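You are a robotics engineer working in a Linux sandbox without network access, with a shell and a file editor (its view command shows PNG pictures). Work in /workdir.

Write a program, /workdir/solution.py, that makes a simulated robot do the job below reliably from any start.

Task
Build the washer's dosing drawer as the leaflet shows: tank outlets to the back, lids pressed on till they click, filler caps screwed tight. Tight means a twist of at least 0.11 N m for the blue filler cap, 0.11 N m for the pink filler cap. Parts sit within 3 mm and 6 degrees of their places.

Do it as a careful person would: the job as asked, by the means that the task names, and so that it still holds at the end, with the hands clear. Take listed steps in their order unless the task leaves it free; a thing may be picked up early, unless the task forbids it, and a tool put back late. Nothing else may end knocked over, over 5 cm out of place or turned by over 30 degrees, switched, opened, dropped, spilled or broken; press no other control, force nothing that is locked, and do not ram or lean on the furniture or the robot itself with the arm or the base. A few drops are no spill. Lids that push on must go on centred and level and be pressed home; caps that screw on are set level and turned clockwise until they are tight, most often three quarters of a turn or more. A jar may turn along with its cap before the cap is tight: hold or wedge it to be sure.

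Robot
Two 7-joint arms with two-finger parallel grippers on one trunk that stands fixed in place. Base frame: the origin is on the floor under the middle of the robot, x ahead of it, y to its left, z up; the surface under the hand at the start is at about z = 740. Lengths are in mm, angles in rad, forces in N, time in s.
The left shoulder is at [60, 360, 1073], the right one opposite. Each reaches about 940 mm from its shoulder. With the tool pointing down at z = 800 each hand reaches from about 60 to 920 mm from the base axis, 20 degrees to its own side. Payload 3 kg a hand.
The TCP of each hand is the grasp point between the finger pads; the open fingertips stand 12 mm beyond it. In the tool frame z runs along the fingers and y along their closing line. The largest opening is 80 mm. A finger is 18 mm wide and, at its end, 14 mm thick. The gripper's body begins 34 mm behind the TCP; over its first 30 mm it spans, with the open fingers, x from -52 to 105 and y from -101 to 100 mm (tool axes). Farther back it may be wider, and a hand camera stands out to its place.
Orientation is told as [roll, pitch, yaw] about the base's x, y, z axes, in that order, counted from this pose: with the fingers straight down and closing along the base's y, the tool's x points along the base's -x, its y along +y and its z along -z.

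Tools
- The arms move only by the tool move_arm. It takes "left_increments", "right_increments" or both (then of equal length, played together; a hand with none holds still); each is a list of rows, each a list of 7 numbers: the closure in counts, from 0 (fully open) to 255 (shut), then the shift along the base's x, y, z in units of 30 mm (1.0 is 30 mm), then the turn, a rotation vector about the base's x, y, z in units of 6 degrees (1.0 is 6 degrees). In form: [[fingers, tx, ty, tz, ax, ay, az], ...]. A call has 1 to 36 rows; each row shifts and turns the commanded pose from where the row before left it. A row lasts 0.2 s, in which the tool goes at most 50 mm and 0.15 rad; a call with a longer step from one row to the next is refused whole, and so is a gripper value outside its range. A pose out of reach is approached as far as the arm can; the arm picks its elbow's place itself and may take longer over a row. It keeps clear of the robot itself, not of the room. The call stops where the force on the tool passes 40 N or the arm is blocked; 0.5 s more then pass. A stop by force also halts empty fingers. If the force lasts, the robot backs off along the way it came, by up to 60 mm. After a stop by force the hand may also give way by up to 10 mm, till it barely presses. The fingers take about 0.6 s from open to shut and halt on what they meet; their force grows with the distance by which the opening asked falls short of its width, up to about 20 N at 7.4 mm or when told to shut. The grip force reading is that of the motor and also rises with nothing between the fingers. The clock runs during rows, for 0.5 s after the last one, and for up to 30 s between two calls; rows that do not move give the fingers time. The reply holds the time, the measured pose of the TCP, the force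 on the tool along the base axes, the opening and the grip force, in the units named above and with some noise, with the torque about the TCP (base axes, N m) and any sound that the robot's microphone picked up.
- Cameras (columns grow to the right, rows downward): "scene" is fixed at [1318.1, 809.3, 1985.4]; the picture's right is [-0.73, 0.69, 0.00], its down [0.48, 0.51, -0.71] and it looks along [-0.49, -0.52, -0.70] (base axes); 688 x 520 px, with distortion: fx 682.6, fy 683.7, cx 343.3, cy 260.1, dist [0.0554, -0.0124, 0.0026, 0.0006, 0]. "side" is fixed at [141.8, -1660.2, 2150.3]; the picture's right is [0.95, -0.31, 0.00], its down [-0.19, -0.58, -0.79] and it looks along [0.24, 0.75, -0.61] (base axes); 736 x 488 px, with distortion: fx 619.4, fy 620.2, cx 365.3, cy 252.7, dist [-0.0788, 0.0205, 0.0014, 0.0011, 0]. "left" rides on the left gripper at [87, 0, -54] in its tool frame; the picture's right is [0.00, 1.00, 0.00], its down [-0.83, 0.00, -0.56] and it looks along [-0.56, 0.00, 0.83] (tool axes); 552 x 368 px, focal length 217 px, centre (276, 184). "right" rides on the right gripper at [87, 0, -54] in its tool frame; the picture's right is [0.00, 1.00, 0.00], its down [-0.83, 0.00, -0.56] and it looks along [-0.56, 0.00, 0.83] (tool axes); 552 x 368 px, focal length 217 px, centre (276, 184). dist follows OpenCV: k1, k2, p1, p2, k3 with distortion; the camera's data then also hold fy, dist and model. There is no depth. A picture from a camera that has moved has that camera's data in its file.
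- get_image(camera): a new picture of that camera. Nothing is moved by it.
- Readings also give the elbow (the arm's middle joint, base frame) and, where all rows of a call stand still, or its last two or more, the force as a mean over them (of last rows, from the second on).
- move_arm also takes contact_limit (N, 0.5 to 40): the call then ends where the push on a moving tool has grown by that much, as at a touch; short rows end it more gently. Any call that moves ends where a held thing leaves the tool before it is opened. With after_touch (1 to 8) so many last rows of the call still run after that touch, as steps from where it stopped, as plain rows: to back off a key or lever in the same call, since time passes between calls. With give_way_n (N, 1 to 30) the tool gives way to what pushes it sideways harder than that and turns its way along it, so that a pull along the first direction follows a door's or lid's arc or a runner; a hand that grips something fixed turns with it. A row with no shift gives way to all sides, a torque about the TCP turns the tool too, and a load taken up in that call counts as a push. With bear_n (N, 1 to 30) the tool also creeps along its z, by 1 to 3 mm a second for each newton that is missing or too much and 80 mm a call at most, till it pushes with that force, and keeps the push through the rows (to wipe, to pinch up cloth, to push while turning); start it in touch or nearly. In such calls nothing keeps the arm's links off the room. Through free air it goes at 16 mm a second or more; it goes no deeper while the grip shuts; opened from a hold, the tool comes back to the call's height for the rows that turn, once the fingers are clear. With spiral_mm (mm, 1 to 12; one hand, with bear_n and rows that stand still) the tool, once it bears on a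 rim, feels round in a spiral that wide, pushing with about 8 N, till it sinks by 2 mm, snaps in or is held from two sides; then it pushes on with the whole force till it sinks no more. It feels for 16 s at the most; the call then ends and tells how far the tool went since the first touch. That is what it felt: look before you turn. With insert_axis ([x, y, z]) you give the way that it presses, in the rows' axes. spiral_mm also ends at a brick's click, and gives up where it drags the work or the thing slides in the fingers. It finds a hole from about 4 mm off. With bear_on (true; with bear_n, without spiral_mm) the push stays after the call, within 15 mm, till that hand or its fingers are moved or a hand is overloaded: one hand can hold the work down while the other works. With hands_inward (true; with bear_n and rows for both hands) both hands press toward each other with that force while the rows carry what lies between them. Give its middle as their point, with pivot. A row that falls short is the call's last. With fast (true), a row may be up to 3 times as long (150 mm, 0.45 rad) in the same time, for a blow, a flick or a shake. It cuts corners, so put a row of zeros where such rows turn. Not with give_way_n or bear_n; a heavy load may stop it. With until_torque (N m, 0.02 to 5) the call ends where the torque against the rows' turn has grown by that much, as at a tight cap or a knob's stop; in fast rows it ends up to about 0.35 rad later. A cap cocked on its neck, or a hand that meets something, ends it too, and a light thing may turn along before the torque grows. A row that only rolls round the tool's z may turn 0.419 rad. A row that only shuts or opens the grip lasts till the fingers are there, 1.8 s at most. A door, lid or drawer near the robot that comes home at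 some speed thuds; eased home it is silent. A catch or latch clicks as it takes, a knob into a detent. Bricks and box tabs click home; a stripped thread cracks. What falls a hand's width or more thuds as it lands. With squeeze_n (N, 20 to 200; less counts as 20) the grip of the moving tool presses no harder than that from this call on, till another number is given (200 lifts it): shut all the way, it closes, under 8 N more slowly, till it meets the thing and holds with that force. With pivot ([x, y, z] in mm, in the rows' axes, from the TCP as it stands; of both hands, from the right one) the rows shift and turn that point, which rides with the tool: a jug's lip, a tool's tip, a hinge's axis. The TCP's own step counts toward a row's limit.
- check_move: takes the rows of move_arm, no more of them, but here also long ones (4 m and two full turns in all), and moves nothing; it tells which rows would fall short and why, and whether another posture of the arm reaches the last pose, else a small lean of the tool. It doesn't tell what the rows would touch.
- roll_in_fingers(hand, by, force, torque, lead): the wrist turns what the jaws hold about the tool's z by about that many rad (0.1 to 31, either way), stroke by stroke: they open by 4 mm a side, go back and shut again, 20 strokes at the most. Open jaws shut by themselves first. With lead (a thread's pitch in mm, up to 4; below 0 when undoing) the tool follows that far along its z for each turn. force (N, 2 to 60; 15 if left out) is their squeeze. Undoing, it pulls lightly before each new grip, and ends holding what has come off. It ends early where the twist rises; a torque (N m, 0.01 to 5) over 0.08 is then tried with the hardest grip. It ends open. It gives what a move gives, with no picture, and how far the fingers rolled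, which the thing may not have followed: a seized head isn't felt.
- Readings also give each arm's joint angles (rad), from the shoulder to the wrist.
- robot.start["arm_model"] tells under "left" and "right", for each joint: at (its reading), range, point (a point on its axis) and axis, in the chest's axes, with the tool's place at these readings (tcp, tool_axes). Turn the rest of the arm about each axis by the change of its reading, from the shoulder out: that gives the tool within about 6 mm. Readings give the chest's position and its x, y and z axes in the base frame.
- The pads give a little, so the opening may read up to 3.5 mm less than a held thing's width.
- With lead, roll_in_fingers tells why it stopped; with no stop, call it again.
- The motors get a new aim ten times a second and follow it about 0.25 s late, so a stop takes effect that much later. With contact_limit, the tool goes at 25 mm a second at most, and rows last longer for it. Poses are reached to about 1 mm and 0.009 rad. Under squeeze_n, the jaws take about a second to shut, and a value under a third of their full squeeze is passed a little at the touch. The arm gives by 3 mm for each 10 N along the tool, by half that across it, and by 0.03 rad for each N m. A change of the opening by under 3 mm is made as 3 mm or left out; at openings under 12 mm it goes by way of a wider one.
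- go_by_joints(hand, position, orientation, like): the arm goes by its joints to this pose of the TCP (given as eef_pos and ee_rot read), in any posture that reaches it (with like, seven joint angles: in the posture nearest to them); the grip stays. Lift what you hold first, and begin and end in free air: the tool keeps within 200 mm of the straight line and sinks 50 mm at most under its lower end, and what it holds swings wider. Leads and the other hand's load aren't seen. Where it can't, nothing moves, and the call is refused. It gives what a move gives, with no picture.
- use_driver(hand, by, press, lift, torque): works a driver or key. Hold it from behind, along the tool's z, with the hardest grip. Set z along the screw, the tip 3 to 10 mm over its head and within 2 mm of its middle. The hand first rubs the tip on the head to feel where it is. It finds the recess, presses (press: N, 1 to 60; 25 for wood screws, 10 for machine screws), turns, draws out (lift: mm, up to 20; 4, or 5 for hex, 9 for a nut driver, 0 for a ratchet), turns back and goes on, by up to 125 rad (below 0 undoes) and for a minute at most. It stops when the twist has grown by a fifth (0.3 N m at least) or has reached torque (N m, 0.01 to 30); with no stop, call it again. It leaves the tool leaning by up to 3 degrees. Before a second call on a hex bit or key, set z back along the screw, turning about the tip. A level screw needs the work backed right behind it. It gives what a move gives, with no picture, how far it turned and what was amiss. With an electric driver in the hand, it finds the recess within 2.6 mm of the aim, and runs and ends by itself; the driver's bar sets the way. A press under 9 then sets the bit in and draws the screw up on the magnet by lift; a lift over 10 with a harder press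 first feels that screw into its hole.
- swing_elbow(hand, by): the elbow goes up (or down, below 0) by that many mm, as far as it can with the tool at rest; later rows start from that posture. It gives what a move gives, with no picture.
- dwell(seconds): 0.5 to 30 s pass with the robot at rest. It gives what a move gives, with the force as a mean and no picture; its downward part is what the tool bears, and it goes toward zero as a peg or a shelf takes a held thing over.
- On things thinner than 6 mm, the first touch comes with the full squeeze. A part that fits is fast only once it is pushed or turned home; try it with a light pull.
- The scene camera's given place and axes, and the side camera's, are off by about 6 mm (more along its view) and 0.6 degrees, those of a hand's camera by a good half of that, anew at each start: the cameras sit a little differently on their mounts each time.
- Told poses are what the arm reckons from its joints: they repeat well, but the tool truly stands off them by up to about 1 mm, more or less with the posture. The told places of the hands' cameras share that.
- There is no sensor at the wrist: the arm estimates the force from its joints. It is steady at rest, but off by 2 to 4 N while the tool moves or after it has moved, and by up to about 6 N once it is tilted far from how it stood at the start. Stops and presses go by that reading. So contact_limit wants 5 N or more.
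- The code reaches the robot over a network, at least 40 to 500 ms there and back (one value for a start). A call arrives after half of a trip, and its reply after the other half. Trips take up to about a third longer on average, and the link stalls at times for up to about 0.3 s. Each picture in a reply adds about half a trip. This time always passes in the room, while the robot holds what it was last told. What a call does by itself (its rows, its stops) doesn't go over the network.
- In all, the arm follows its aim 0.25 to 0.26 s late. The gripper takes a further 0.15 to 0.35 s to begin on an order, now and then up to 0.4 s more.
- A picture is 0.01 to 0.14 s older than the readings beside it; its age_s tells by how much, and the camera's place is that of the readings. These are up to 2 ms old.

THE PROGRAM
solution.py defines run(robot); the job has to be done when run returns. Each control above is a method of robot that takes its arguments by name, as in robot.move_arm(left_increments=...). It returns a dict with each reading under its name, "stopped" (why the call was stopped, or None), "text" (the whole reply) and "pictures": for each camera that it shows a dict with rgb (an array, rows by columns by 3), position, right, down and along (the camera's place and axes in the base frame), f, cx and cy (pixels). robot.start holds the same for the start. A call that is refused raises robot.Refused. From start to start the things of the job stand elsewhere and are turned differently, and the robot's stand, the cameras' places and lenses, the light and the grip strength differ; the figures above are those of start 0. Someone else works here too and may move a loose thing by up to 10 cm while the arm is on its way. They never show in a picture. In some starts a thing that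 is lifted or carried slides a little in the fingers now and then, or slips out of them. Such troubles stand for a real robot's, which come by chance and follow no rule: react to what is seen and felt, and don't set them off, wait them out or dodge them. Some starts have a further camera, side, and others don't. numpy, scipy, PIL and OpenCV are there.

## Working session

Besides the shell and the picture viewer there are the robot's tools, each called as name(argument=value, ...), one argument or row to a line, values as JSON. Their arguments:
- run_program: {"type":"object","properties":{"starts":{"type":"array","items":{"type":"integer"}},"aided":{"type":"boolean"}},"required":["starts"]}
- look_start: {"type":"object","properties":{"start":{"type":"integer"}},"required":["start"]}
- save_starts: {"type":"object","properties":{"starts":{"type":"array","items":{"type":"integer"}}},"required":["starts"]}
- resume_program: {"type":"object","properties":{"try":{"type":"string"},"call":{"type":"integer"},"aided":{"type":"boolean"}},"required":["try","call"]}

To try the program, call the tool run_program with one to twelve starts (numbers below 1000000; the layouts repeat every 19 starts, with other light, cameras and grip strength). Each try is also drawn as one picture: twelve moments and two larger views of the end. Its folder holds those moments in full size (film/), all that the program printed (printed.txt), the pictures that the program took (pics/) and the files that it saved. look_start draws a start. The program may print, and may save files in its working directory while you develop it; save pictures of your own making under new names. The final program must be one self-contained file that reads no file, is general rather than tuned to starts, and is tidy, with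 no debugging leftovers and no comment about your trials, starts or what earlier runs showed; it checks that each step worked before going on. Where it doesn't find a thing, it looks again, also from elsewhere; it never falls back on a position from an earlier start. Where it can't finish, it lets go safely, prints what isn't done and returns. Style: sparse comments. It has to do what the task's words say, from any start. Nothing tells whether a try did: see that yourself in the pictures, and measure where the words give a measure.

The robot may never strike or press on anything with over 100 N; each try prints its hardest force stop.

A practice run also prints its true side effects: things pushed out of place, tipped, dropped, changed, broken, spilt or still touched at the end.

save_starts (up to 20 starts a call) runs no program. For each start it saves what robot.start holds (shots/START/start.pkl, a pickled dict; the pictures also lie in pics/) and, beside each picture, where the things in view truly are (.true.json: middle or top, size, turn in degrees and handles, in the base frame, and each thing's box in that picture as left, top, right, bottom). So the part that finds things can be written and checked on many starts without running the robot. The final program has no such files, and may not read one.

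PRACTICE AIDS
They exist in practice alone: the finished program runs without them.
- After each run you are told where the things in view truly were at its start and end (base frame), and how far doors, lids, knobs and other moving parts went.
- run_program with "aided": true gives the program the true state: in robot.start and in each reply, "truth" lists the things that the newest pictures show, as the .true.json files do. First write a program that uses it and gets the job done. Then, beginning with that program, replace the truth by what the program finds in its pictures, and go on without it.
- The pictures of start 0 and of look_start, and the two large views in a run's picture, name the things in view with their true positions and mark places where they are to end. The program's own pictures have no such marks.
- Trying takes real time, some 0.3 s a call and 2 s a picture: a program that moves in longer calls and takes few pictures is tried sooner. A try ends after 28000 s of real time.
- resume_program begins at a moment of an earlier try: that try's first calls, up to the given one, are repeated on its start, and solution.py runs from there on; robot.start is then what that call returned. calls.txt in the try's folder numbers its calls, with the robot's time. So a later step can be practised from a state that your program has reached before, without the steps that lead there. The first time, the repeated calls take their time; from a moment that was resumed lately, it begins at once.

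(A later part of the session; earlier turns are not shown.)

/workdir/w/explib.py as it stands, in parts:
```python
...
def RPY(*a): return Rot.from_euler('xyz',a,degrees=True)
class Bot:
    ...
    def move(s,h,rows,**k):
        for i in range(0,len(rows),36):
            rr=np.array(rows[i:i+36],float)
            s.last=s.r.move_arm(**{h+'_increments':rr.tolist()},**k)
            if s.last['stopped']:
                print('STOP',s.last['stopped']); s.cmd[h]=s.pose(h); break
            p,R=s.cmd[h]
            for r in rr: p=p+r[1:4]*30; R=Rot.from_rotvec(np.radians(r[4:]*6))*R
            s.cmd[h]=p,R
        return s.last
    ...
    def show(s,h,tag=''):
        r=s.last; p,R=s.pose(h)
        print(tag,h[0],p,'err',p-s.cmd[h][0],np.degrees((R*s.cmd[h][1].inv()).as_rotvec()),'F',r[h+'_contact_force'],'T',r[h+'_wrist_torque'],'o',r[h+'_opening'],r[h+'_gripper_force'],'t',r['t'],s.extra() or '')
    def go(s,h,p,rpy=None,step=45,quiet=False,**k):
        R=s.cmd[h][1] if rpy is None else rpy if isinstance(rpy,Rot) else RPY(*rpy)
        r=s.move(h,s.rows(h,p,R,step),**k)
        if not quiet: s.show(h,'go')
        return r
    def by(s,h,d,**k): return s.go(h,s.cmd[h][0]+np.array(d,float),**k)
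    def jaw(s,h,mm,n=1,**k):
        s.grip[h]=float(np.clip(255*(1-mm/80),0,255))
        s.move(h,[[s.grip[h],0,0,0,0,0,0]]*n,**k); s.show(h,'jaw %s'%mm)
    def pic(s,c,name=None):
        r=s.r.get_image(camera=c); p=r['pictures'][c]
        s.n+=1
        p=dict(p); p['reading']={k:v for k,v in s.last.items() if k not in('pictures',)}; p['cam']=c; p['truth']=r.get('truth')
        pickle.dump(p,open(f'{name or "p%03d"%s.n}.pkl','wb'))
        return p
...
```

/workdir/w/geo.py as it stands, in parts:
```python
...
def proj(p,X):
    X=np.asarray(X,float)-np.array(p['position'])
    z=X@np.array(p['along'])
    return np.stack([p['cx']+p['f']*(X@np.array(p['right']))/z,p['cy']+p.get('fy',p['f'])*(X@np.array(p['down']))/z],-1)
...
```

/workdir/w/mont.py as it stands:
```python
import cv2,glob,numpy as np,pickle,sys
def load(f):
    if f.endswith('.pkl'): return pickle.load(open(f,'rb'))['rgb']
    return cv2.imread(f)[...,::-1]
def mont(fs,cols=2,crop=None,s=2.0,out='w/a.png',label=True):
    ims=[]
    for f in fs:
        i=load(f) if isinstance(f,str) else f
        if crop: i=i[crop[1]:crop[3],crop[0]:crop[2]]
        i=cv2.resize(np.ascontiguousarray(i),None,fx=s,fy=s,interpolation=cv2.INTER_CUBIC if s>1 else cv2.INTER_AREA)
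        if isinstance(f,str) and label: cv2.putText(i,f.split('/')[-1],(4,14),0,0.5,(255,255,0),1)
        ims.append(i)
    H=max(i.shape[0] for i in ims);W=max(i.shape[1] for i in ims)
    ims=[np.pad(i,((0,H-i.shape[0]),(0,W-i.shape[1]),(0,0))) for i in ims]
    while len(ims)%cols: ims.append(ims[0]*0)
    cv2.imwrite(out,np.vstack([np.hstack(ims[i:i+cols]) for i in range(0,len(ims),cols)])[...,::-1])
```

run_program(
  starts=[0],
)

```text
start 0: the program ran to its end; ended at 76 s after 55 calls; force stops 0; side effects: none; picture: runs/008_start0/film.png
truly, at the start (base frame, mm): drawer tub middle [644.0, -12.0, 758.0], turned 37.0 degrees; blue tank middle [573.0, 196.0, 774.0], turned -92.0 degrees; filter tube middle [518.0, 364.0, 768.0], turned -92.0 degrees; level float middle [575.0, 358.0, 752.0], turned -92.0 degrees; pink tank middle [579.0, -232.0, 774.0], turned -92.0 degrees; filter tube middle [513.0, -395.0, 768.0], turned -92.0 degrees; level float middle [570.0, -393.0, 752.0], turned -92.0 degrees; gel flap middle [697.0, -254.0, 768.0], turned -92.0 degrees; drawer front middle [700.0, 270.0, 779.0], turned -92.0 degrees; blue tank lid middle [568.0, 282.0, 755.0], turned -92.0 degrees; blue filler cap middle [638.0, 356.0, 751.0], turned -92.0 degrees; pink tank lid middle [632.0, -335.0, 755.0], turned 89.0 degrees; pink filler cap middle [633.0, -396.0, 751.0], turned -92.0 degrees; softener parts tray middle [611.0, -311.0, 748.0], turned -92.0 degrees; detergent parts tray middle [610.0, 273.0, 746.0], turned -92.0 degrees
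truly, at the end (base frame, mm): drawer tub middle [595.0, -12.0, 758.0], turned -90.0 degrees; blue tank middle [573.0, 196.0, 774.0], turned -92.0 degrees; filter tube middle [518.0, 364.0, 768.0], turned -92.0 degrees; level float middle [575.0, 358.0, 752.0], turned -92.0 degrees; pink tank middle [607.0, -73.0, 774.0], turned -90.0 degrees; filter tube middle [513.0, -395.0, 768.0], turned -92.0 degrees; level float middle [570.0, -393.0, 752.0], turned -92.0 degrees; gel flap middle [582.0, -12.0, 768.0], turned -90.0 degrees; drawer front middle [700.0, 270.0, 779.0], turned -92.0 degrees; blue tank lid middle [568.0, 282.0, 755.0], turned -92.0 degrees; blue filler cap middle [638.0, 356.0, 751.0], turned -92.0 degrees; pink tank lid middle [632.0, -335.0, 755.0], turned 89.0 degrees; pink filler cap middle [633.0, -396.0, 751.0], turned -92.0 degrees; detergent parts tray middle [610.0, 273.0, 746.0], turned -92.0 degrees; softener parts tray middle [611.0, -311.0, 748.0], turned -92.0 degrees; drawer leaflet middle [965.0, -5.0, 873.0], turned -77.0 degrees
1 0.13] F [-0.1, -1.0, 1.6] T [-0.06, -0.05, 0.14] o 5.5 19.9 t 41.2 
STOP stopped in row 11 (right hand): the force on the tool changed by as much as was asked; the commanded pose now lies on the row's line, as far along as the tool got
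go r [581.6 -12.8 790. ] err [0. 0. 0.] [0. 0. 0.] F [-1.0, -0.5, 2.0] T [-0.02, -0.14, 0.41] o 5.5 19.5 t 44.6 ["stopped in row 11 (right hand): the force on the tool changed by as much as was asked; the commanded pose now lies on the row's line, as far along as the tool got"]
jaw 16 r [581.5 -12.8 790. ] err [-0.1  0.   0. ] [-0.    0.    0.11] F [-1.0, -0.5, 1.8] T [-0.01, -0.14, 0.41] o 15.6 0.1 t 46.0 
go r [580.9 -13.3 879.2] err [-0.7 -0.5 -0.8] [0.11 0.   0.  ] F [0.0, -0.4, -0.2] T [-0.01, 0.07, 0.17] o 15.6 0.1 t 47.1 
jaw 76 r [581.  -13.1 879.7] err [-0.6 -0.3 -0.3] [0.11 0.   0.11] F [-0.4, -0.2, 0.5] T [-0.01, -0.05, 0.16] o 76.0 0.0 t 49.0 
go r [ 572.3 -230.3  871. ] err [0.53 0.18 1.  ] [ 0.23 -0.01  0.17] F [-0.4, 0.3, 0.5] T [-0.1, 0.01, 0.1] o 76.0 0.1 t 52.3 
go r [ 572.3 -230.4  794.9] err [ 0.53  0.08 -0.1 ] [ 0.12  0.11 -0.12] F [-0.5, 0.3, 2.0] T [-0.14, -0.1, 0.35] o 76.0 0.0 t 54.3 
jaw 0 r [ 572.1 -230.3  795. ] err [ 0.33  0.18 -0.  ] [ 0.17 -0.01 -0.12] F [-0.6, 0.2, 2.0] T [-0.09, -0.09, 0.36] o 53.8 20.8 t 56.1 
go r [ 571.1 -230.1  885.5] err [-0.67  0.38  0.5 ] [ 0.12  0.11 -0.12] F [-0.3, 0.0, -1.2] T [0.08, 0.01, 0.06] o 53.8 19.9 t 58.3 
go r [600.4 -72.1 861.2] err [0.4 0.9 1.2] [-0.11  0.11 -0.11] F [-1.1, 0.4, 1.1] T [-0.07, -0.27, 0.25] o 53.8 20.1 t 66.7 
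go r [600.1 -72.5 832.3] err [0.1 0.5 0.3] [-0.11  0.23 -0.17] F [-0.4, -0.8, 0.8] T [0.11, -0.1, 0.09] o 53.8 19.4 t 68.1 
STOP stopped in row 11 (right hand): the force on the tool changed by as much as was asked; the commanded pose now lies on the row's line, as far along as the tool got
go r [600.8 -72.3 795.1] err [0. 0. 0.] [0. 0. 0.] F [-0.9, -1.1, 3.2] T [0.15, -0.09, 0.38] o 53.8 19.8 t 71.5 ["stopped in row 11 (right hand): the force on the tool changed by as much as was asked; the commanded pose now lies on the row's line, as far along as the tool got"]
jaw 66 r [600.3 -72.7 795.1] err [-0.5 -0.4  0. ] [0. 0. 0.] F [-1.0, -0.3, 2.6] T [-0.01, -0.12, 0.3] o 65.9 0.1 t 72.8 
go r [600.2 -72.5 885. ] err [-0.6 -0.2 -0.1] [-0.   -0.11  0.  ] F [-1.0, -0.9, 0.7] T [-0.01, -0.24, -0.02] o 65.9 0.0 t 73.9 
jaw 45 r [600.3 -72.5 885.3] err [-0.5 -0.2  0.2] [0. 0. 0.] F [-1.5, -0.8, 1.3] T [-0.07, -0.31, 0.0] o 44.9 0.0 t 75.2
```

```bash
cd /workdir; ls runs/008_start0/*.pkl | wc -l; python3 -c "
import sys; sys.path.insert(0,'w')
from mont import *
d='runs/008_start0/'
mont([d+n+'.pkl' for n in ['flap_side','tank_side','p006','p007','p013','p014']],3,None,1.17,'w/b.png')
"
```

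```text
16
```

View /workdir/w/b.png

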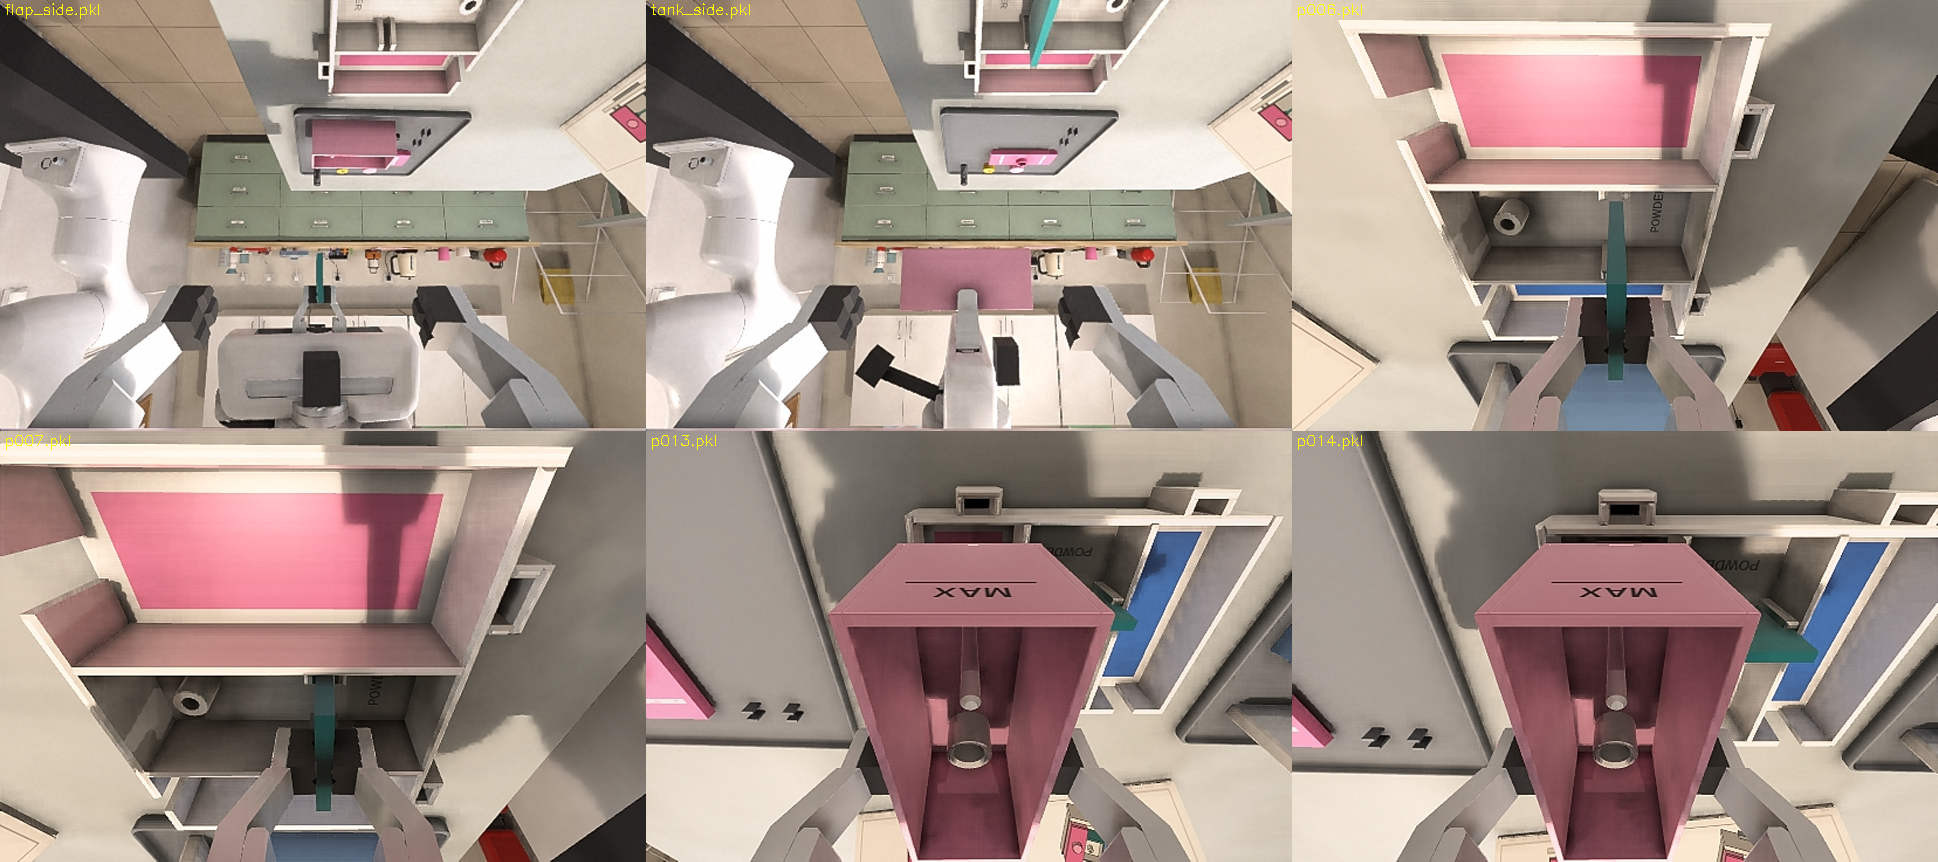

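```bash
cd /workdir; python3 -c "
import sys; sys.path.insert(0,'w')
from mont import *; from geo import *
d='runs/008_start0/'
p=L(d+'flap_side.pkl'); c=np.array(p['reading']['right_eef_pos']); s=7
def plane(p,c,yo):
    xs=np.arange(-60,60,1/s); zs=np.arange(70,-50,-1/s); X,Z=np.meshgrid(xs,zs)
    uv=proj(p,np.stack([c[0]+X,c[1]+yo+0*X,c[2]+Z],-1)).astype(np.float32)-.5
    im=cv2.remap(p['rgb'],uv[...,0],uv[...,1],cv2.INTER_CUBIC)
    for x in range(-60,60,10):
        for z in range(-50,70,10): cv2.circle(im,((x+60)*s,(70-z)*s),2,(255,0,0) if x and z else (0,255,0),-1)
    return im
q=L(d+'tank_side.pkl')
mont([plane(p,c,9),plane(q,np.array(q['reading']['right_eef_pos']),40)],2,None,1,'w/b.png')
"
```

```text
(no output)
```

View /workdir/w/b.png

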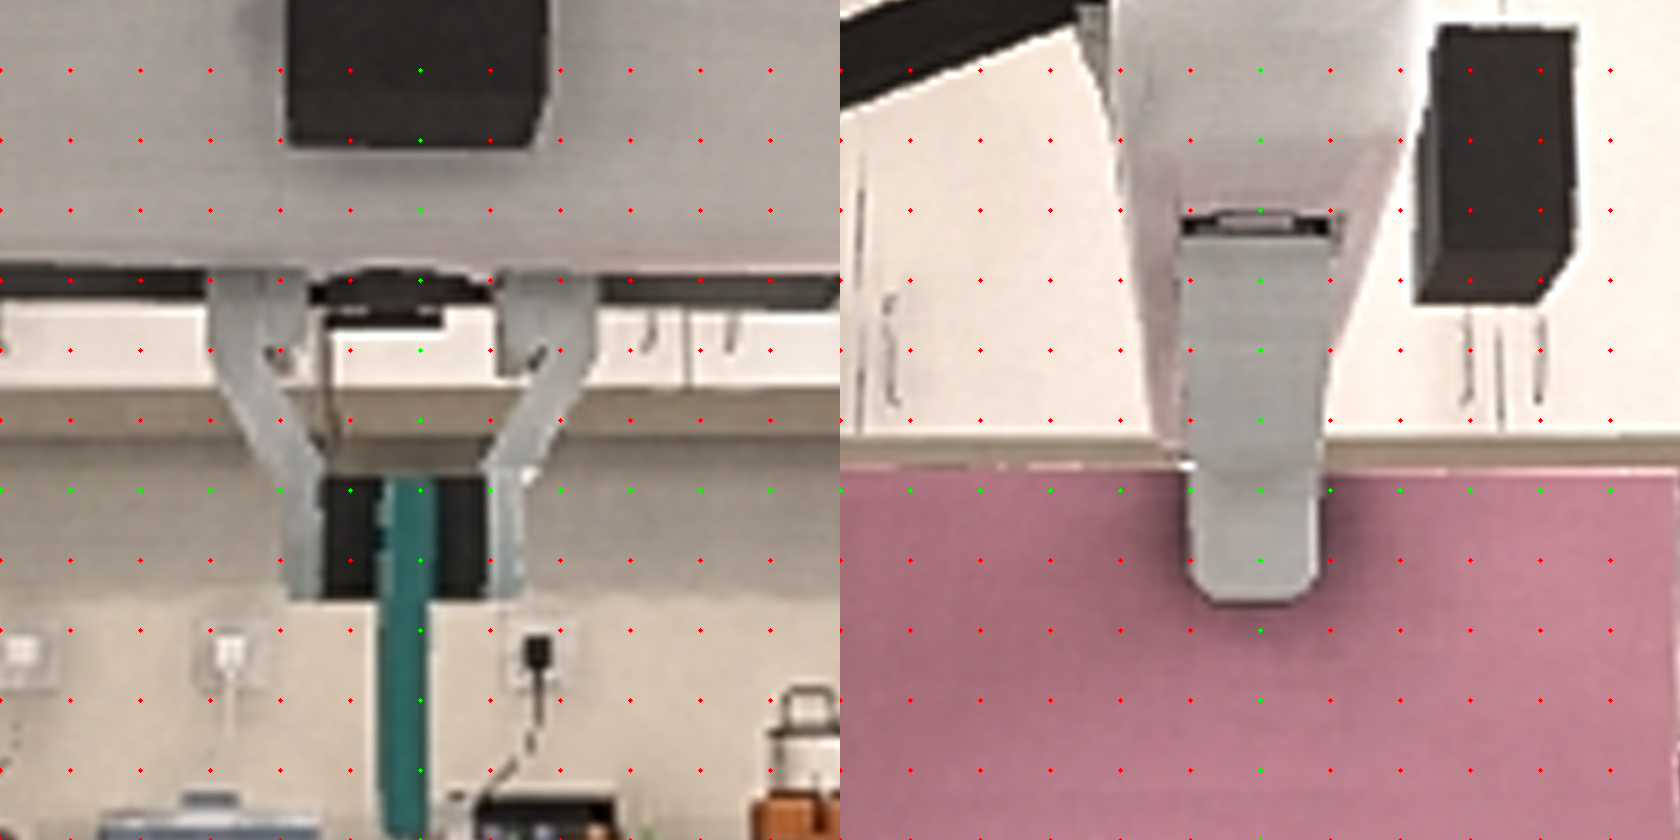

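```bash
cd /workdir; cat w/explib.py > solution.py; cat >> solution.py <<'E'
def side(b,h,name):
    o='left' if h=='right' else 'right'; s=1 if h=='right' else -1
    b.go(h,[520,-s*110,1020],quiet=True)
    b.go(o,[520,s*250,1000],(0,0,-90*s),quiet=True)
    Ro=RPY(0,0,-90*s)*RPY(0,-55,0)
    b.go(o,[520,s*10,1000],Ro,quiet=True)
    b.pic(o,name+'_side'); b.pic(h,name+'_own')
    b.go(o,[520,s*300,1000],(0,0,-90*s),quiet=True)
def run(robot):
    b=Bot(robot); h='right'
    b.cmd[h]=(np.array([600.3,-72.5,885.]),RPY(0,0,0)); b.jaw(h,40)
    T=np.array([600,-73,744.])
    # float
    b.go(h,[569.32,-393,830],(0,0,90),quiet=True); b.pic(h)
    b.go(h,[569.32,-393,763],step=15,quiet=True); b.jaw(h,0); b.pic(h)
    b.by(h,[0,0,110],step=15,quiet=True)
    side(b,h,'float')
    b.go(h,T+[-32,0,100],quiet=True); b.pic(h)
    b.go(h,T+[-32,0,76],step=15); b.pic(h)
    b.go(h,T+[-32,0,56],step=4,contact_limit=8); b.pic(h)
    b.jaw(h,30); b.by(h,[0,0,90],quiet=True); b.jaw(h,34); b.pic(h)
    # tube
    b.go(h,[512,-394.73,850],(0,0,90),quiet=True); b.pic(h)
    b.go(h,[512,-394.73,794],step=15,quiet=True); b.jaw(h,0); b.pic(h)
    b.by(h,[0,0,90],step=15,quiet=True)
    side(b,h,'tube')
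    b.go(h,T+[36,0,120],quiet=True); b.pic(h)
    b.go(h,T+[36,0,80],step=15); b.pic(h)
    b.go(h,T+[36,0,50],step=4,contact_limit=8); b.pic(h)
    b.jaw(h,20); b.by(h,[0,0,90],quiet=True); b.jaw(h,74); b.pic(h)
    # lid
    b.go(h,[631.94,-334.25,840],(0,0,-0.78),quiet=True); b.pic(h)
    b.go(h,[631.94,-334.25,761.5],step=15,quiet=True); b.jaw(h,0); b.pic(h)
    b.by(h,[0,0,110],step=15,quiet=True)
    side(b,h,'lid')
    b.go(h,T+[0,0,110],(0,0,0),quiet=True); b.pic(h)
    b.go(h,T+[0,0,82],step=15); b.pic(h)
    b.go(h,T+[0,0,60],step=3,contact_limit=7); b.pic(h)
    for i in range(5): b.by(h,[0,0,-2]); b.pic(h)
    b.by(h,[0,0,5])
    b.jaw(h,66); b.by(h,[0,0,90],quiet=True); b.jaw(h,46); b.pic(h)
E
```

```text
(no output)
```

resume_program(
  try="008_start0",
  call=55,
)

```text
start 0: the program ran to its end; ended at 175 s after 78 calls; force stops 0; side effects: dd tank1 is still touched; picture: runs/009_start0/film.png
truly, at the start (base frame, mm): drawer tub middle [644.0, -12.0, 758.0], turned 37.0 degrees; blue tank middle [573.0, 196.0, 774.0], turned -92.0 degrees; filter tube middle [518.0, 364.0, 768.0], turned -92.0 degrees; level float middle [575.0, 358.0, 752.0], turned -92.0 degrees; pink tank middle [579.0, -232.0, 774.0], turned -92.0 degrees; filter tube middle [513.0, -395.0, 768.0], turned -92.0 degrees; level float middle [570.0, -393.0, 752.0], turned -92.0 degrees; gel flap middle [697.0, -254.0, 768.0], turned -92.0 degrees; drawer front middle [700.0, 270.0, 779.0], turned -92.0 degrees; blue tank lid middle [568.0, 282.0, 755.0], turned -92.0 degrees; blue filler cap middle [638.0, 356.0, 751.0], turned -92.0 degrees; pink tank lid middle [632.0, -335.0, 755.0], turned 89.0 degrees; pink filler cap middle [633.0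, -396.0, 751.0], turned -92.0 degrees; softener parts tray middle [611.0, -311.0, 748.0], turned -92.0 degrees; detergent parts tray middle [610.0, 273.0, 746.0], turned -92.0 degrees
truly, at the end (base frame, mm): drawer tub middle [595.0, -12.0, 758.0], turned -90.0 degrees; blue tank middle [573.0, 196.0, 774.0], turned -92.0 degrees; filter tube middle [518.0, 364.0, 768.0], turned -92.0 degrees; level float middle [575.0, 358.0, 752.0], turned -92.0 degrees; pink tank middle [608.0, -73.0, 864.0], turned -90.0 degrees; filter tube middle [636.0, -74.0, 862.0], turned -93.0 degrees; level float middle [568.0, -73.0, 846.0], turned -89.0 degrees; gel flap middle [582.0, -12.0, 768.0], turned -90.0 degrees; drawer front middle [700.0, 270.0, 779.0], turned -92.0 degrees; blue tank lid middle [568.0, 282.0, 755.0], turned -92.0 degrees; blue filler cap middle [638.0, 356.0, 751.0], turned -92.0 degrees; pink tank lid middle [551.0, -132.0, 751.0], turned -90.0 degrees; pink filler cap middle [636.0, -393.0, 751.0], turned -90.0 degrees; detergent parts tray middle [610.0, 273.0, 746.0], turned -92.0 degrees; softener parts tray middle [611.0, -311.0, 748.0], turned -92.0 degrees; drawer leaflet middle [965.0, -5.0, 873.0], turned -77.0 degrees
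.9 0.2 t 103.2 
jaw 0 r [ 511.2 -394.6  794.1] err [-0.8   0.13  0.1 ] [-0.   -0.11 -0.1 ] F [1.3, 1.0, 1.7] T [-0.12, 0.04, 0.15] o 14.8 20.0 t 109.0 
go r [635.1 -72.  824.8] err [-0.9  1.   0.8] [-0.   -0.17 -0.1 ] F [-1.3, -0.4, 1.2] T [-0.05, -0.26, 0.11] o 14.8 19.9 t 122.7 
STOP stopped in row 8 (right hand): the force on the tool changed by as much as was asked; the commanded pose now lies on the row's line, as far along as the tool got
go r [635.9 -71.8 798.2] err [0. 0. 0.] [0. 0. 0.] F [-0.8, -0.2, 2.2] T [0.01, -0.12, 0.31] o 14.8 20.1 t 125.6 ["stopped in row 8 (right hand): the force on the tool changed by as much as was asked; the commanded pose now lies on the row's line, as far along as the tool got"]
jaw 20 r [635.4 -72.5 798. ] err [-0.5 -0.7 -0.2] [0. 0. 0.] F [-0.1, -0.1, 1.1] T [-0.05, 0.03, 0.24] o 19.9 0.2 t 127.2 
jaw 74 r [634.8 -72.4 887.9] err [-1.1 -0.6 -0.3] [0. 0. 0.] F [0.9, -0.1, 0.6] T [-0.07, 0.07, -0.03] o 73.7 0.2 t 129.9 
jaw 0 r [ 633.3 -335.5  767. ] err [ 1.36 -1.25  5.5 ] [-0.   -0.23  0.09] F [-0.9, -0.2, 14.1] T [-0.08, 0.06, 0.19] o 53.0 19.9 t 137.5 
STOP stopped in row 6 (right hand): the held thing left the tool; the commanded pose is now the measured one
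go r [600.3 -73.2 826.4] err [ 0.3 -0.2  0.4] [ 0.11 -0.29 -0.11] F [-1.2, 0.0, 1.9] T [0.0, -0.28, 0.2] o 0.0 14.8 t 151.2 
go r [600.  -73.1 804.1] err [ 0.  -0.1  0.1] [ 0.11 -0.29 -0.11] F [-1.5, 0.0, 2.6] T [0.09, -0.18, 0.32] o 0.0 14.7 t 153.8 
go r [599.8 -73.1 801.9] err [-0.2 -0.1 -0.1] [ 0.11 -0.23 -0.11] F [-1.0, -0.6, 2.8] T [0.16, -0.17, 0.31] o 0.0 14.8 t 154.9 
go r [600.1 -73.3 800. ] err [ 0.1 -0.3  0. ] [ 0.11 -0.23 -0.11] F [-1.1, 0.1, 2.9] T [-0.01, -0.17, 0.29] o 0.0 14.5 t 156.2 
go r [599.9 -73.  798. ] err [-0.1  0.   0. ] [ 0.11 -0.29 -0.11] F [-0.1, 0.0, 2.3] T [0.03, -0.07, 0.3] o 0.0 15.3 t 157.3 
go r [600.  -73.2 796. ] err [ 0.  -0.2  0. ] [ 0.11 -0.29 -0.11] F [-0.2, -0.9, 2.5] T [0.05, -0.01, 0.21] o 0.0 15.1 t 158.5 
go r [600.1 -73.2 794.1] err [ 0.1 -0.2  0.1] [ 0.11 -0.29 -0.11] F [-0.2, -1.3, 2.1] T [0.17, -0.1, 0.21] o 0.0 14.8 t 159.7 
go r [599.6 -73.3 798.7] err [-0.4 -0.3 -0.3] [ 0.11 -0.29 -0.11] F [-0.9, -0.7, 0.8] T [0.03, -0.04, 0.09] o 0.0 14.9 t 160.8 
jaw 66 r [600.5 -73.1 798.5] err [ 0.5 -0.1 -0.5] [-0.11 -0.17 -0.  ] F [-1.5, -1.3, 1.0] T [0.06, -0.14, 0.18] o 21.4 0.1 t 167.7 
jaw 46 r [600.  -73.  888.2] err [ 0.   0.  -0.8] [ 0.11 -0.11 -0.11] F [1.0, -0.6, 1.3] T [0.01, 0.1, 0.15] o 21.4 0.0 t 175.0
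```

```bash
cd /workdir; head -12 runs/009_start0/printed.txt | cut -c1-150; python3 -c "
import sys; sys.path.insert(0,'w')
from mont import *
d='runs/009_start0/'
mont([d+n+'.pkl' for n in ['p006','p007','p008','p014','p015','p016','p017','p018','lid_side']],3,(130,90,430,368),1.8,'w/b.png')
"; grep -n . runs/009_start0/calls.txt | sed -n '88,104p' | tr '\n' ' '
```

```text
jaw 40 r [600.2 -72.9 885.1] err [-0.1 -0.4  0.1] [ 0.11  0.11 -0.06] F [-1.4, -0.7, 1.3] T [-0.08, -0.29, 0.01] o 39.8 0.0 t 76.6 
jaw 0 r [ 568.7 -392.4  763. ] err [-0.62  0.6  -0.  ] [-0.   -0.11 -0.1 ] F [0.4, -0.8, 1.6] T [0.18, 0.03, 0.38] o 24.2 19.8 t 83.0 
go r [567.5 -72.4 820.4] err [-0.5  0.6  0.4] [-0.   -0.11 -0.1 ] F [-0.2, 0.3, 1.8] T [-0.08, -0.07, 0.34] o 24.2 20.2 t 97.0 
go r [567.7 -72.8 800.3] err [-0.3  0.2  0.3] [-0.   -0.11 -0.1 ] F [-0.4, 0.5, 2.6] T [-0.1, 0.0, 0.3] o 24.2 19.4 t 98.9 
jaw 30 r [567.6 -72.7 800.4] err [-0.4  0.3  0.4] [-0.   -0.11 -0.1 ] F [-0.4, 0.6, 2.5] T [-0.16, 0.0, 0.27] o 30.0 0.0 t 100.7 
jaw 34 r [567.2 -72.5 890.1] err [-0.8  0.5  0.1] [-0.   -0.11 -0.1 ] F [-0.4, -0.4, -0.1] T [-0.04, -0.08, 0.16] o 33.9 0.2 t 103.2 
jaw 0 r [ 511.2 -394.6  794.1] err [-0.8   0.13  0.1 ] [-0.   -0.11 -0.1 ] F [1.3, 1.0, 1.7] T [-0.12, 0.04, 0.15] o 14.8 20.0 t 109.0 
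go r [635.1 -72.  824.8] err [-0.9  1.   0.8] [-0.   -0.17 -0.1 ] F [-1.3, -0.4, 1.2] T [-0.05, -0.26, 0.11] o 14.8 19.9 t 122.7 
STOP stopped in row 8 (right hand): the force on the tool changed by as much as was asked; the commanded pose now lies on the row's line, as far along
go r [635.9 -71.8 798.2] err [0. 0. 0.] [0. 0. 0.] F [-0.8, -0.2, 2.2] T [0.01, -0.12, 0.31] o 14.8 20.1 t 125.6 ["stopped in row 8 (right hand): the 
jaw 20 r [635.4 -72.5 798. ] err [-0.5 -0.7 -0.2] [0. 0. 0.] F [-0.1, -0.1, 1.1] T [-0.05, 0.03, 0.24] o 19.9 0.2 t 127.2 
jaw 74 r [634.8 -72.4 887.9] err [-1.1 -0.6 -0.3] [0. 0. 0.] F [0.9, -0.1, 0.6] T [-0.07, 0.07, -0.03] o 73.7 0.2 t 129.9 
88:88 116.9 s get_image 89:89 117.2 s get_image 90:90 119.4 s move_arm 91:91 121.1 s move_arm 92:92 121.3 s get_image 93:93 122.7 s move_arm 94:94 122.9 s get_image 95:95 125.6 s move_arm 96:96 125.8 s get_image 97:97 127.2 s move_arm 98:98 128.2 s move_arm 99:99 129.9 s move_arm 100:100 130.1 s get_image 101:101 133.3 s move_arm 102:102 133.5 s get_image 103:103 135.5 s move_arm 104:104 137.5 s move_arm 
```

View /workdir/w/b.png

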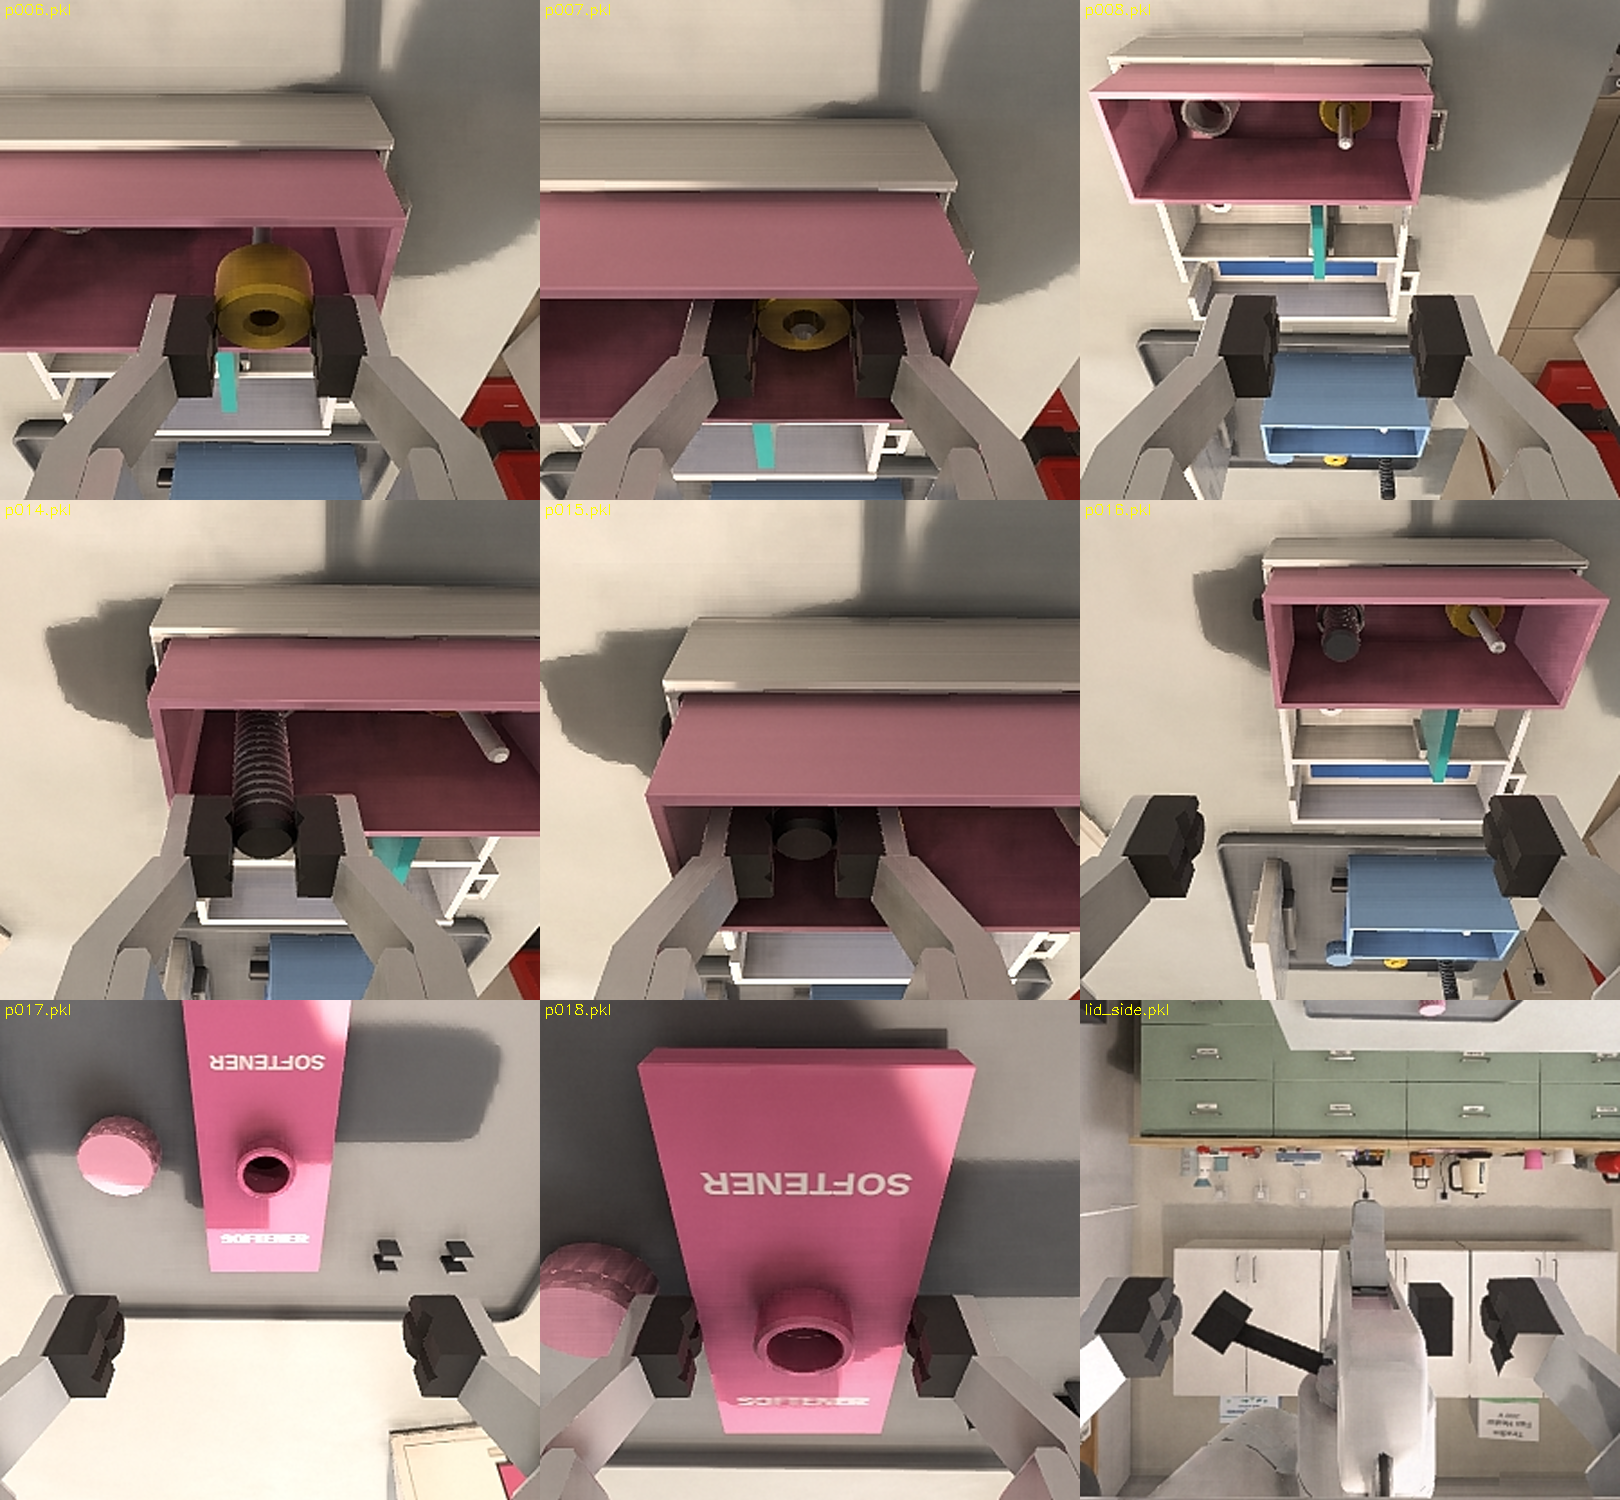

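```bash
cd /workdir; sed -i "s/if s.last\['stopped'\]:\n//; s/print('STOP',s.last\['stopped'\]); //" w/explib.py; sed -i "s/s.extra() or '')/[e[:170] for e in s.extra()] or '')/" w/explib.py; cat w/explib.py > solution.py; cat >> solution.py <<'E'
def side(b,h,name):
    o='left' if h=='right' else 'right'; s=1 if h=='right' else -1
    b.go(h,[520,-s*110,1020],quiet=True)
    b.go(o,[520,s*250,1000],(0,0,-90*s),quiet=True)
    Ro=RPY(0,0,-90*s)*RPY(0,-55,0)
    b.go(o,[520,s*10,1000],Ro,quiet=True)
    b.pic(o,name+'_side'); b.pic(h,name+'_own')
    b.go(o,[520,s*300,1000],(0,0,-90*s),quiet=True)
def run(robot):
    b=Bot(robot); h='right'
    b.cmd[h]=(np.array([635.4,-72.5,888.]),RPY(0,0,90)); b.jaw(h,40)
    T=np.array([600,-73,744.])
    b.go(h,[631.94,-334.25,840],(0,0,-0.78),quiet=True); b.pic(h)
    b.go(h,[631.94,-334.25,770.5],step=15,quiet=True); b.jaw(h,0); b.pic(h)
    b.by(h,[0,0,110],step=15,quiet=True)
    side(b,h,'lid')
    b.go(h,T+[0,0,120],(0,0,0),quiet=True); b.pic(h)
    b.go(h,T+[0,0,92],step=15); b.pic(h)
    b.go(h,T+[0,0,70],step=3,contact_limit=7); b.pic(h)
    for i in range(6): b.by(h,[0,0,-2]); b.pic(h)
    b.by(h,[0,0,5])
    b.jaw(h,36); b.by(h,[0,0,90],quiet=True); b.jaw(h,46); b.pic(h)
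    b.go(h,[632.51,-395.55,840],(0,0,0),quiet=True); b.pic(h)
    b.go(h,[632.51,-395.55,760],step=15,quiet=True); b.jaw(h,0); b.pic(h)
    b.by(h,[0,0,110],step=15,quiet=True)
    side(b,h,'cap')
    b.go(h,T+[0,0,130],(0,0,120),quiet=True); b.pic(h)
    b.go(h,T+[0,0,102],step=15); b.pic(h)
    b.go(h,T+[0,0,80],step=3,contact_limit=6); b.pic(h)
E
```

```text
(no output)
```

resume_program(
  try="009_start0",
  call=99,
)

```text
start 0: the program ran to its end; ended at 192 s after 54 calls; force stops 0; side effects: dd cap1 is still touched; picture: runs/010_start0/film.png
truly, at the start (base frame, mm): drawer tub middle [644.0, -12.0, 758.0], turned 37.0 degrees; blue tank middle [573.0, 196.0, 774.0], turned -92.0 degrees; filter tube middle [518.0, 364.0, 768.0], turned -92.0 degrees; level float middle [575.0, 358.0, 752.0], turned -92.0 degrees; pink tank middle [579.0, -232.0, 774.0], turned -92.0 degrees; filter tube middle [513.0, -395.0, 768.0], turned -92.0 degrees; level float middle [570.0, -393.0, 752.0], turned -92.0 degrees; gel flap middle [697.0, -254.0, 768.0], turned -92.0 degrees; drawer front middle [700.0, 270.0, 779.0], turned -92.0 degrees; blue tank lid middle [568.0, 282.0, 755.0], turned -92.0 degrees; blue filler cap middle [638.0, 356.0, 751.0], turned -92.0 degrees; pink tank lid middle [632.0, -335.0, 755.0], turned 89.0 degrees; pink filler cap middle [633.0, -396.0, 751.0], turned -92.0 degrees; softener parts tray middle [611.0, -311.0, 748.0], turned -92.0 degrees; detergent parts tray middle [610.0, 273.0, 746.0], turned -92.0 degrees
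truly, at the end (base frame, mm): drawer tub middle [595.0, -12.0, 758.0], turned -90.0 degrees; blue tank middle [573.0, 196.0, 774.0], turned -92.0 degrees; filter tube middle [518.0, 364.0, 768.0], turned -92.0 degrees; level float middle [575.0, 358.0, 752.0], turned -92.0 degrees; pink tank middle [608.0, -73.0, 774.0], turned -90.0 degrees; filter tube middle [636.0, -73.0, 772.0], turned -93.0 degrees; level float middle [568.0, -73.0, 756.0], turned -90.0 degrees; gel flap middle [581.0, -12.0, 768.0], turned -90.0 degrees; drawer front middle [700.0, 270.0, 779.0], turned -92.0 degrees; blue tank lid middle [568.0, 282.0, 755.0], turned -92.0 degrees; blue filler cap middle [638.0, 356.0, 751.0], turned -92.0 degrees; pink tank lid middle [602.0, -72.0, 815.0], turned 82.0 degrees; pink filler cap middle [599.0, -72.0, 834.0], turned 28.0 degrees; softener parts tray middle [611.0, -311.0, 748.0], turned -92.0 degrees; detergent parts tray middle [610.0, 273.0, 746.0], turned -92.0 degrees; drawer leaflet middle [965.0, -5.0, 873.0], turned -77.0 degrees
jaw 40 r [635.  -72.7 887.8] err [-0.4 -0.2 -0.2] [-0.   -0.11 -0.1 ] F [-0.3, 0.2, -0.1] T [0.01, -0.03, 0.14] o 39.8 0.1 t 131.0 
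jaw 0 r [ 631.3 -333.7  770.7] err [-0.64  0.55  0.2 ] [-0.   -0.11  0.21] F [-0.8, 0.4, 1.6] T [-0.31, -0.02, 0.17] o 23.4 20.6 t 137.4 
go r [599.4 -73.  836.1] err [-0.6  0.   0.1] [-0.23 -0.11 -0.23] F [-1.0, -0.6, 1.5] T [0.05, -0.27, 0.26] o 23.0 20.2 t 151.1 
go r [599.8 -73.1 833. ] err [0. 0. 0.] [0. 0. 0.] F [-1.2, -0.6, 2.5] T [0.1, -0.25, 0.36] o 23.0 19.9 t 152.9 ["stopped in row 4 (right hand): the force on the tool changed by as much as was asked; the commanded pose now lies on the row's line, as far along as the tool got"]
go r [599.8 -72.9 832.9] err [0.  0.2 1.9] [ 0.11 -0.11  0.11] F [-2.4, -1.2, 6.2] T [0.1, -0.25, 0.38] o 23.0 20.0 t 154.0 
go r [600.1 -72.7 832.9] err [0.3 0.4 3.9] [ 0.11 -0.12  0.  ] F [-3.5, -1.8, 10.3] T [0.1, -0.21, 0.37] o 23.0 20.0 t 155.2 
go r [600.1 -72.4 832.7] err [0.3 0.7 5.7] [ 0.11 -0.23  0.  ] F [-3.4, -1.3, 14.2] T [0.11, -0.23, 0.35] o 23.0 20.6 t 156.4 
go r [600.3 -72.3 832.6] err [0.5 0.8 7.6] [ 0.11 -0.29  0.11] F [-4.7, -1.9, 17.7] T [0.08, -0.22, 0.39] o 23.0 20.5 t 157.6 
go r [600.6 -72.1 832.3] err [0.8 1.  9.3] [ 0.11 -0.4   0.11] F [-5.6, -2.5, 19.8] T [0.08, -0.24, 0.41] o 23.0 20.2 t 158.8 
go r [600.9 -72.  832.2] err [ 1.1  1.1 11.2] [ 0.23 -0.52  0.23] F [-5.3, -1.8, 23.2] T [0.09, -0.24, 0.39] o 23.0 20.3 t 160.0 
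go r [601.  -72.  832.3] err [1.2 1.1 6.3] [ 0.23 -0.52  0.12] F [-1.9, 0.1, 13.2] T [0.13, -0.31, 0.39] o 23.0 20.1 t 161.1 
jaw 36 r [600.9 -72.2 832.4] err [1.1 0.9 6.4] [ 0.23 -0.4   0.12] F [-1.0, 0.2, 1.9] T [0.02, -0.18, 0.35] o 35.9 0.0 t 163.2 
jaw 46 r [599.4 -72.8 915.9] err [-0.4  0.3 -0.1] [ 0.23 -0.    0.23] F [0.6, -1.2, 1.0] T [0.24, 0.14, 0.2] o 46.0 0.0 t 165.6 
jaw 0 r [ 631.9 -395.2  759.8] err [-0.61  0.35 -0.2 ] [0.17 0.   0.23] F [-0.2, -1.2, 1.7] T [0.16, 0.08, 0.16] o 31.2 19.5 t 172.2 
go r [599.4 -72.  847.1] err [-0.6  1.   1.1] [0.09 0.19 0.44] F [0.8, -1.1, 1.6] T [-0.06, 0.1, 0.15] o 31.2 20.2 t 189.5 
go r [599.7 -72.4 842.5] err [0. 0. 0.] [0. 0. 0.] F [1.2, -0.9, 3.4] T [-0.04, 0.15, 0.17] o 31.2 19.9 t 191.2 ["stopped in row 4 (right hand): the force on the tool changed by as much as was asked; the commanded pose now lies on the row's line, as far along as the tool got"]
```

```bash
cd /workdir; python3 -c "
import sys; sys.path.insert(0,'w')
from mont import *
d='runs/010_start0/'
mont([d+n+'.pkl' for n in ['p002','lid_own','p005','lid_side','cap_side','p020']],3,(130,60,430,338),1.8,'w/b.png')
"
```

```text
(no output)
```

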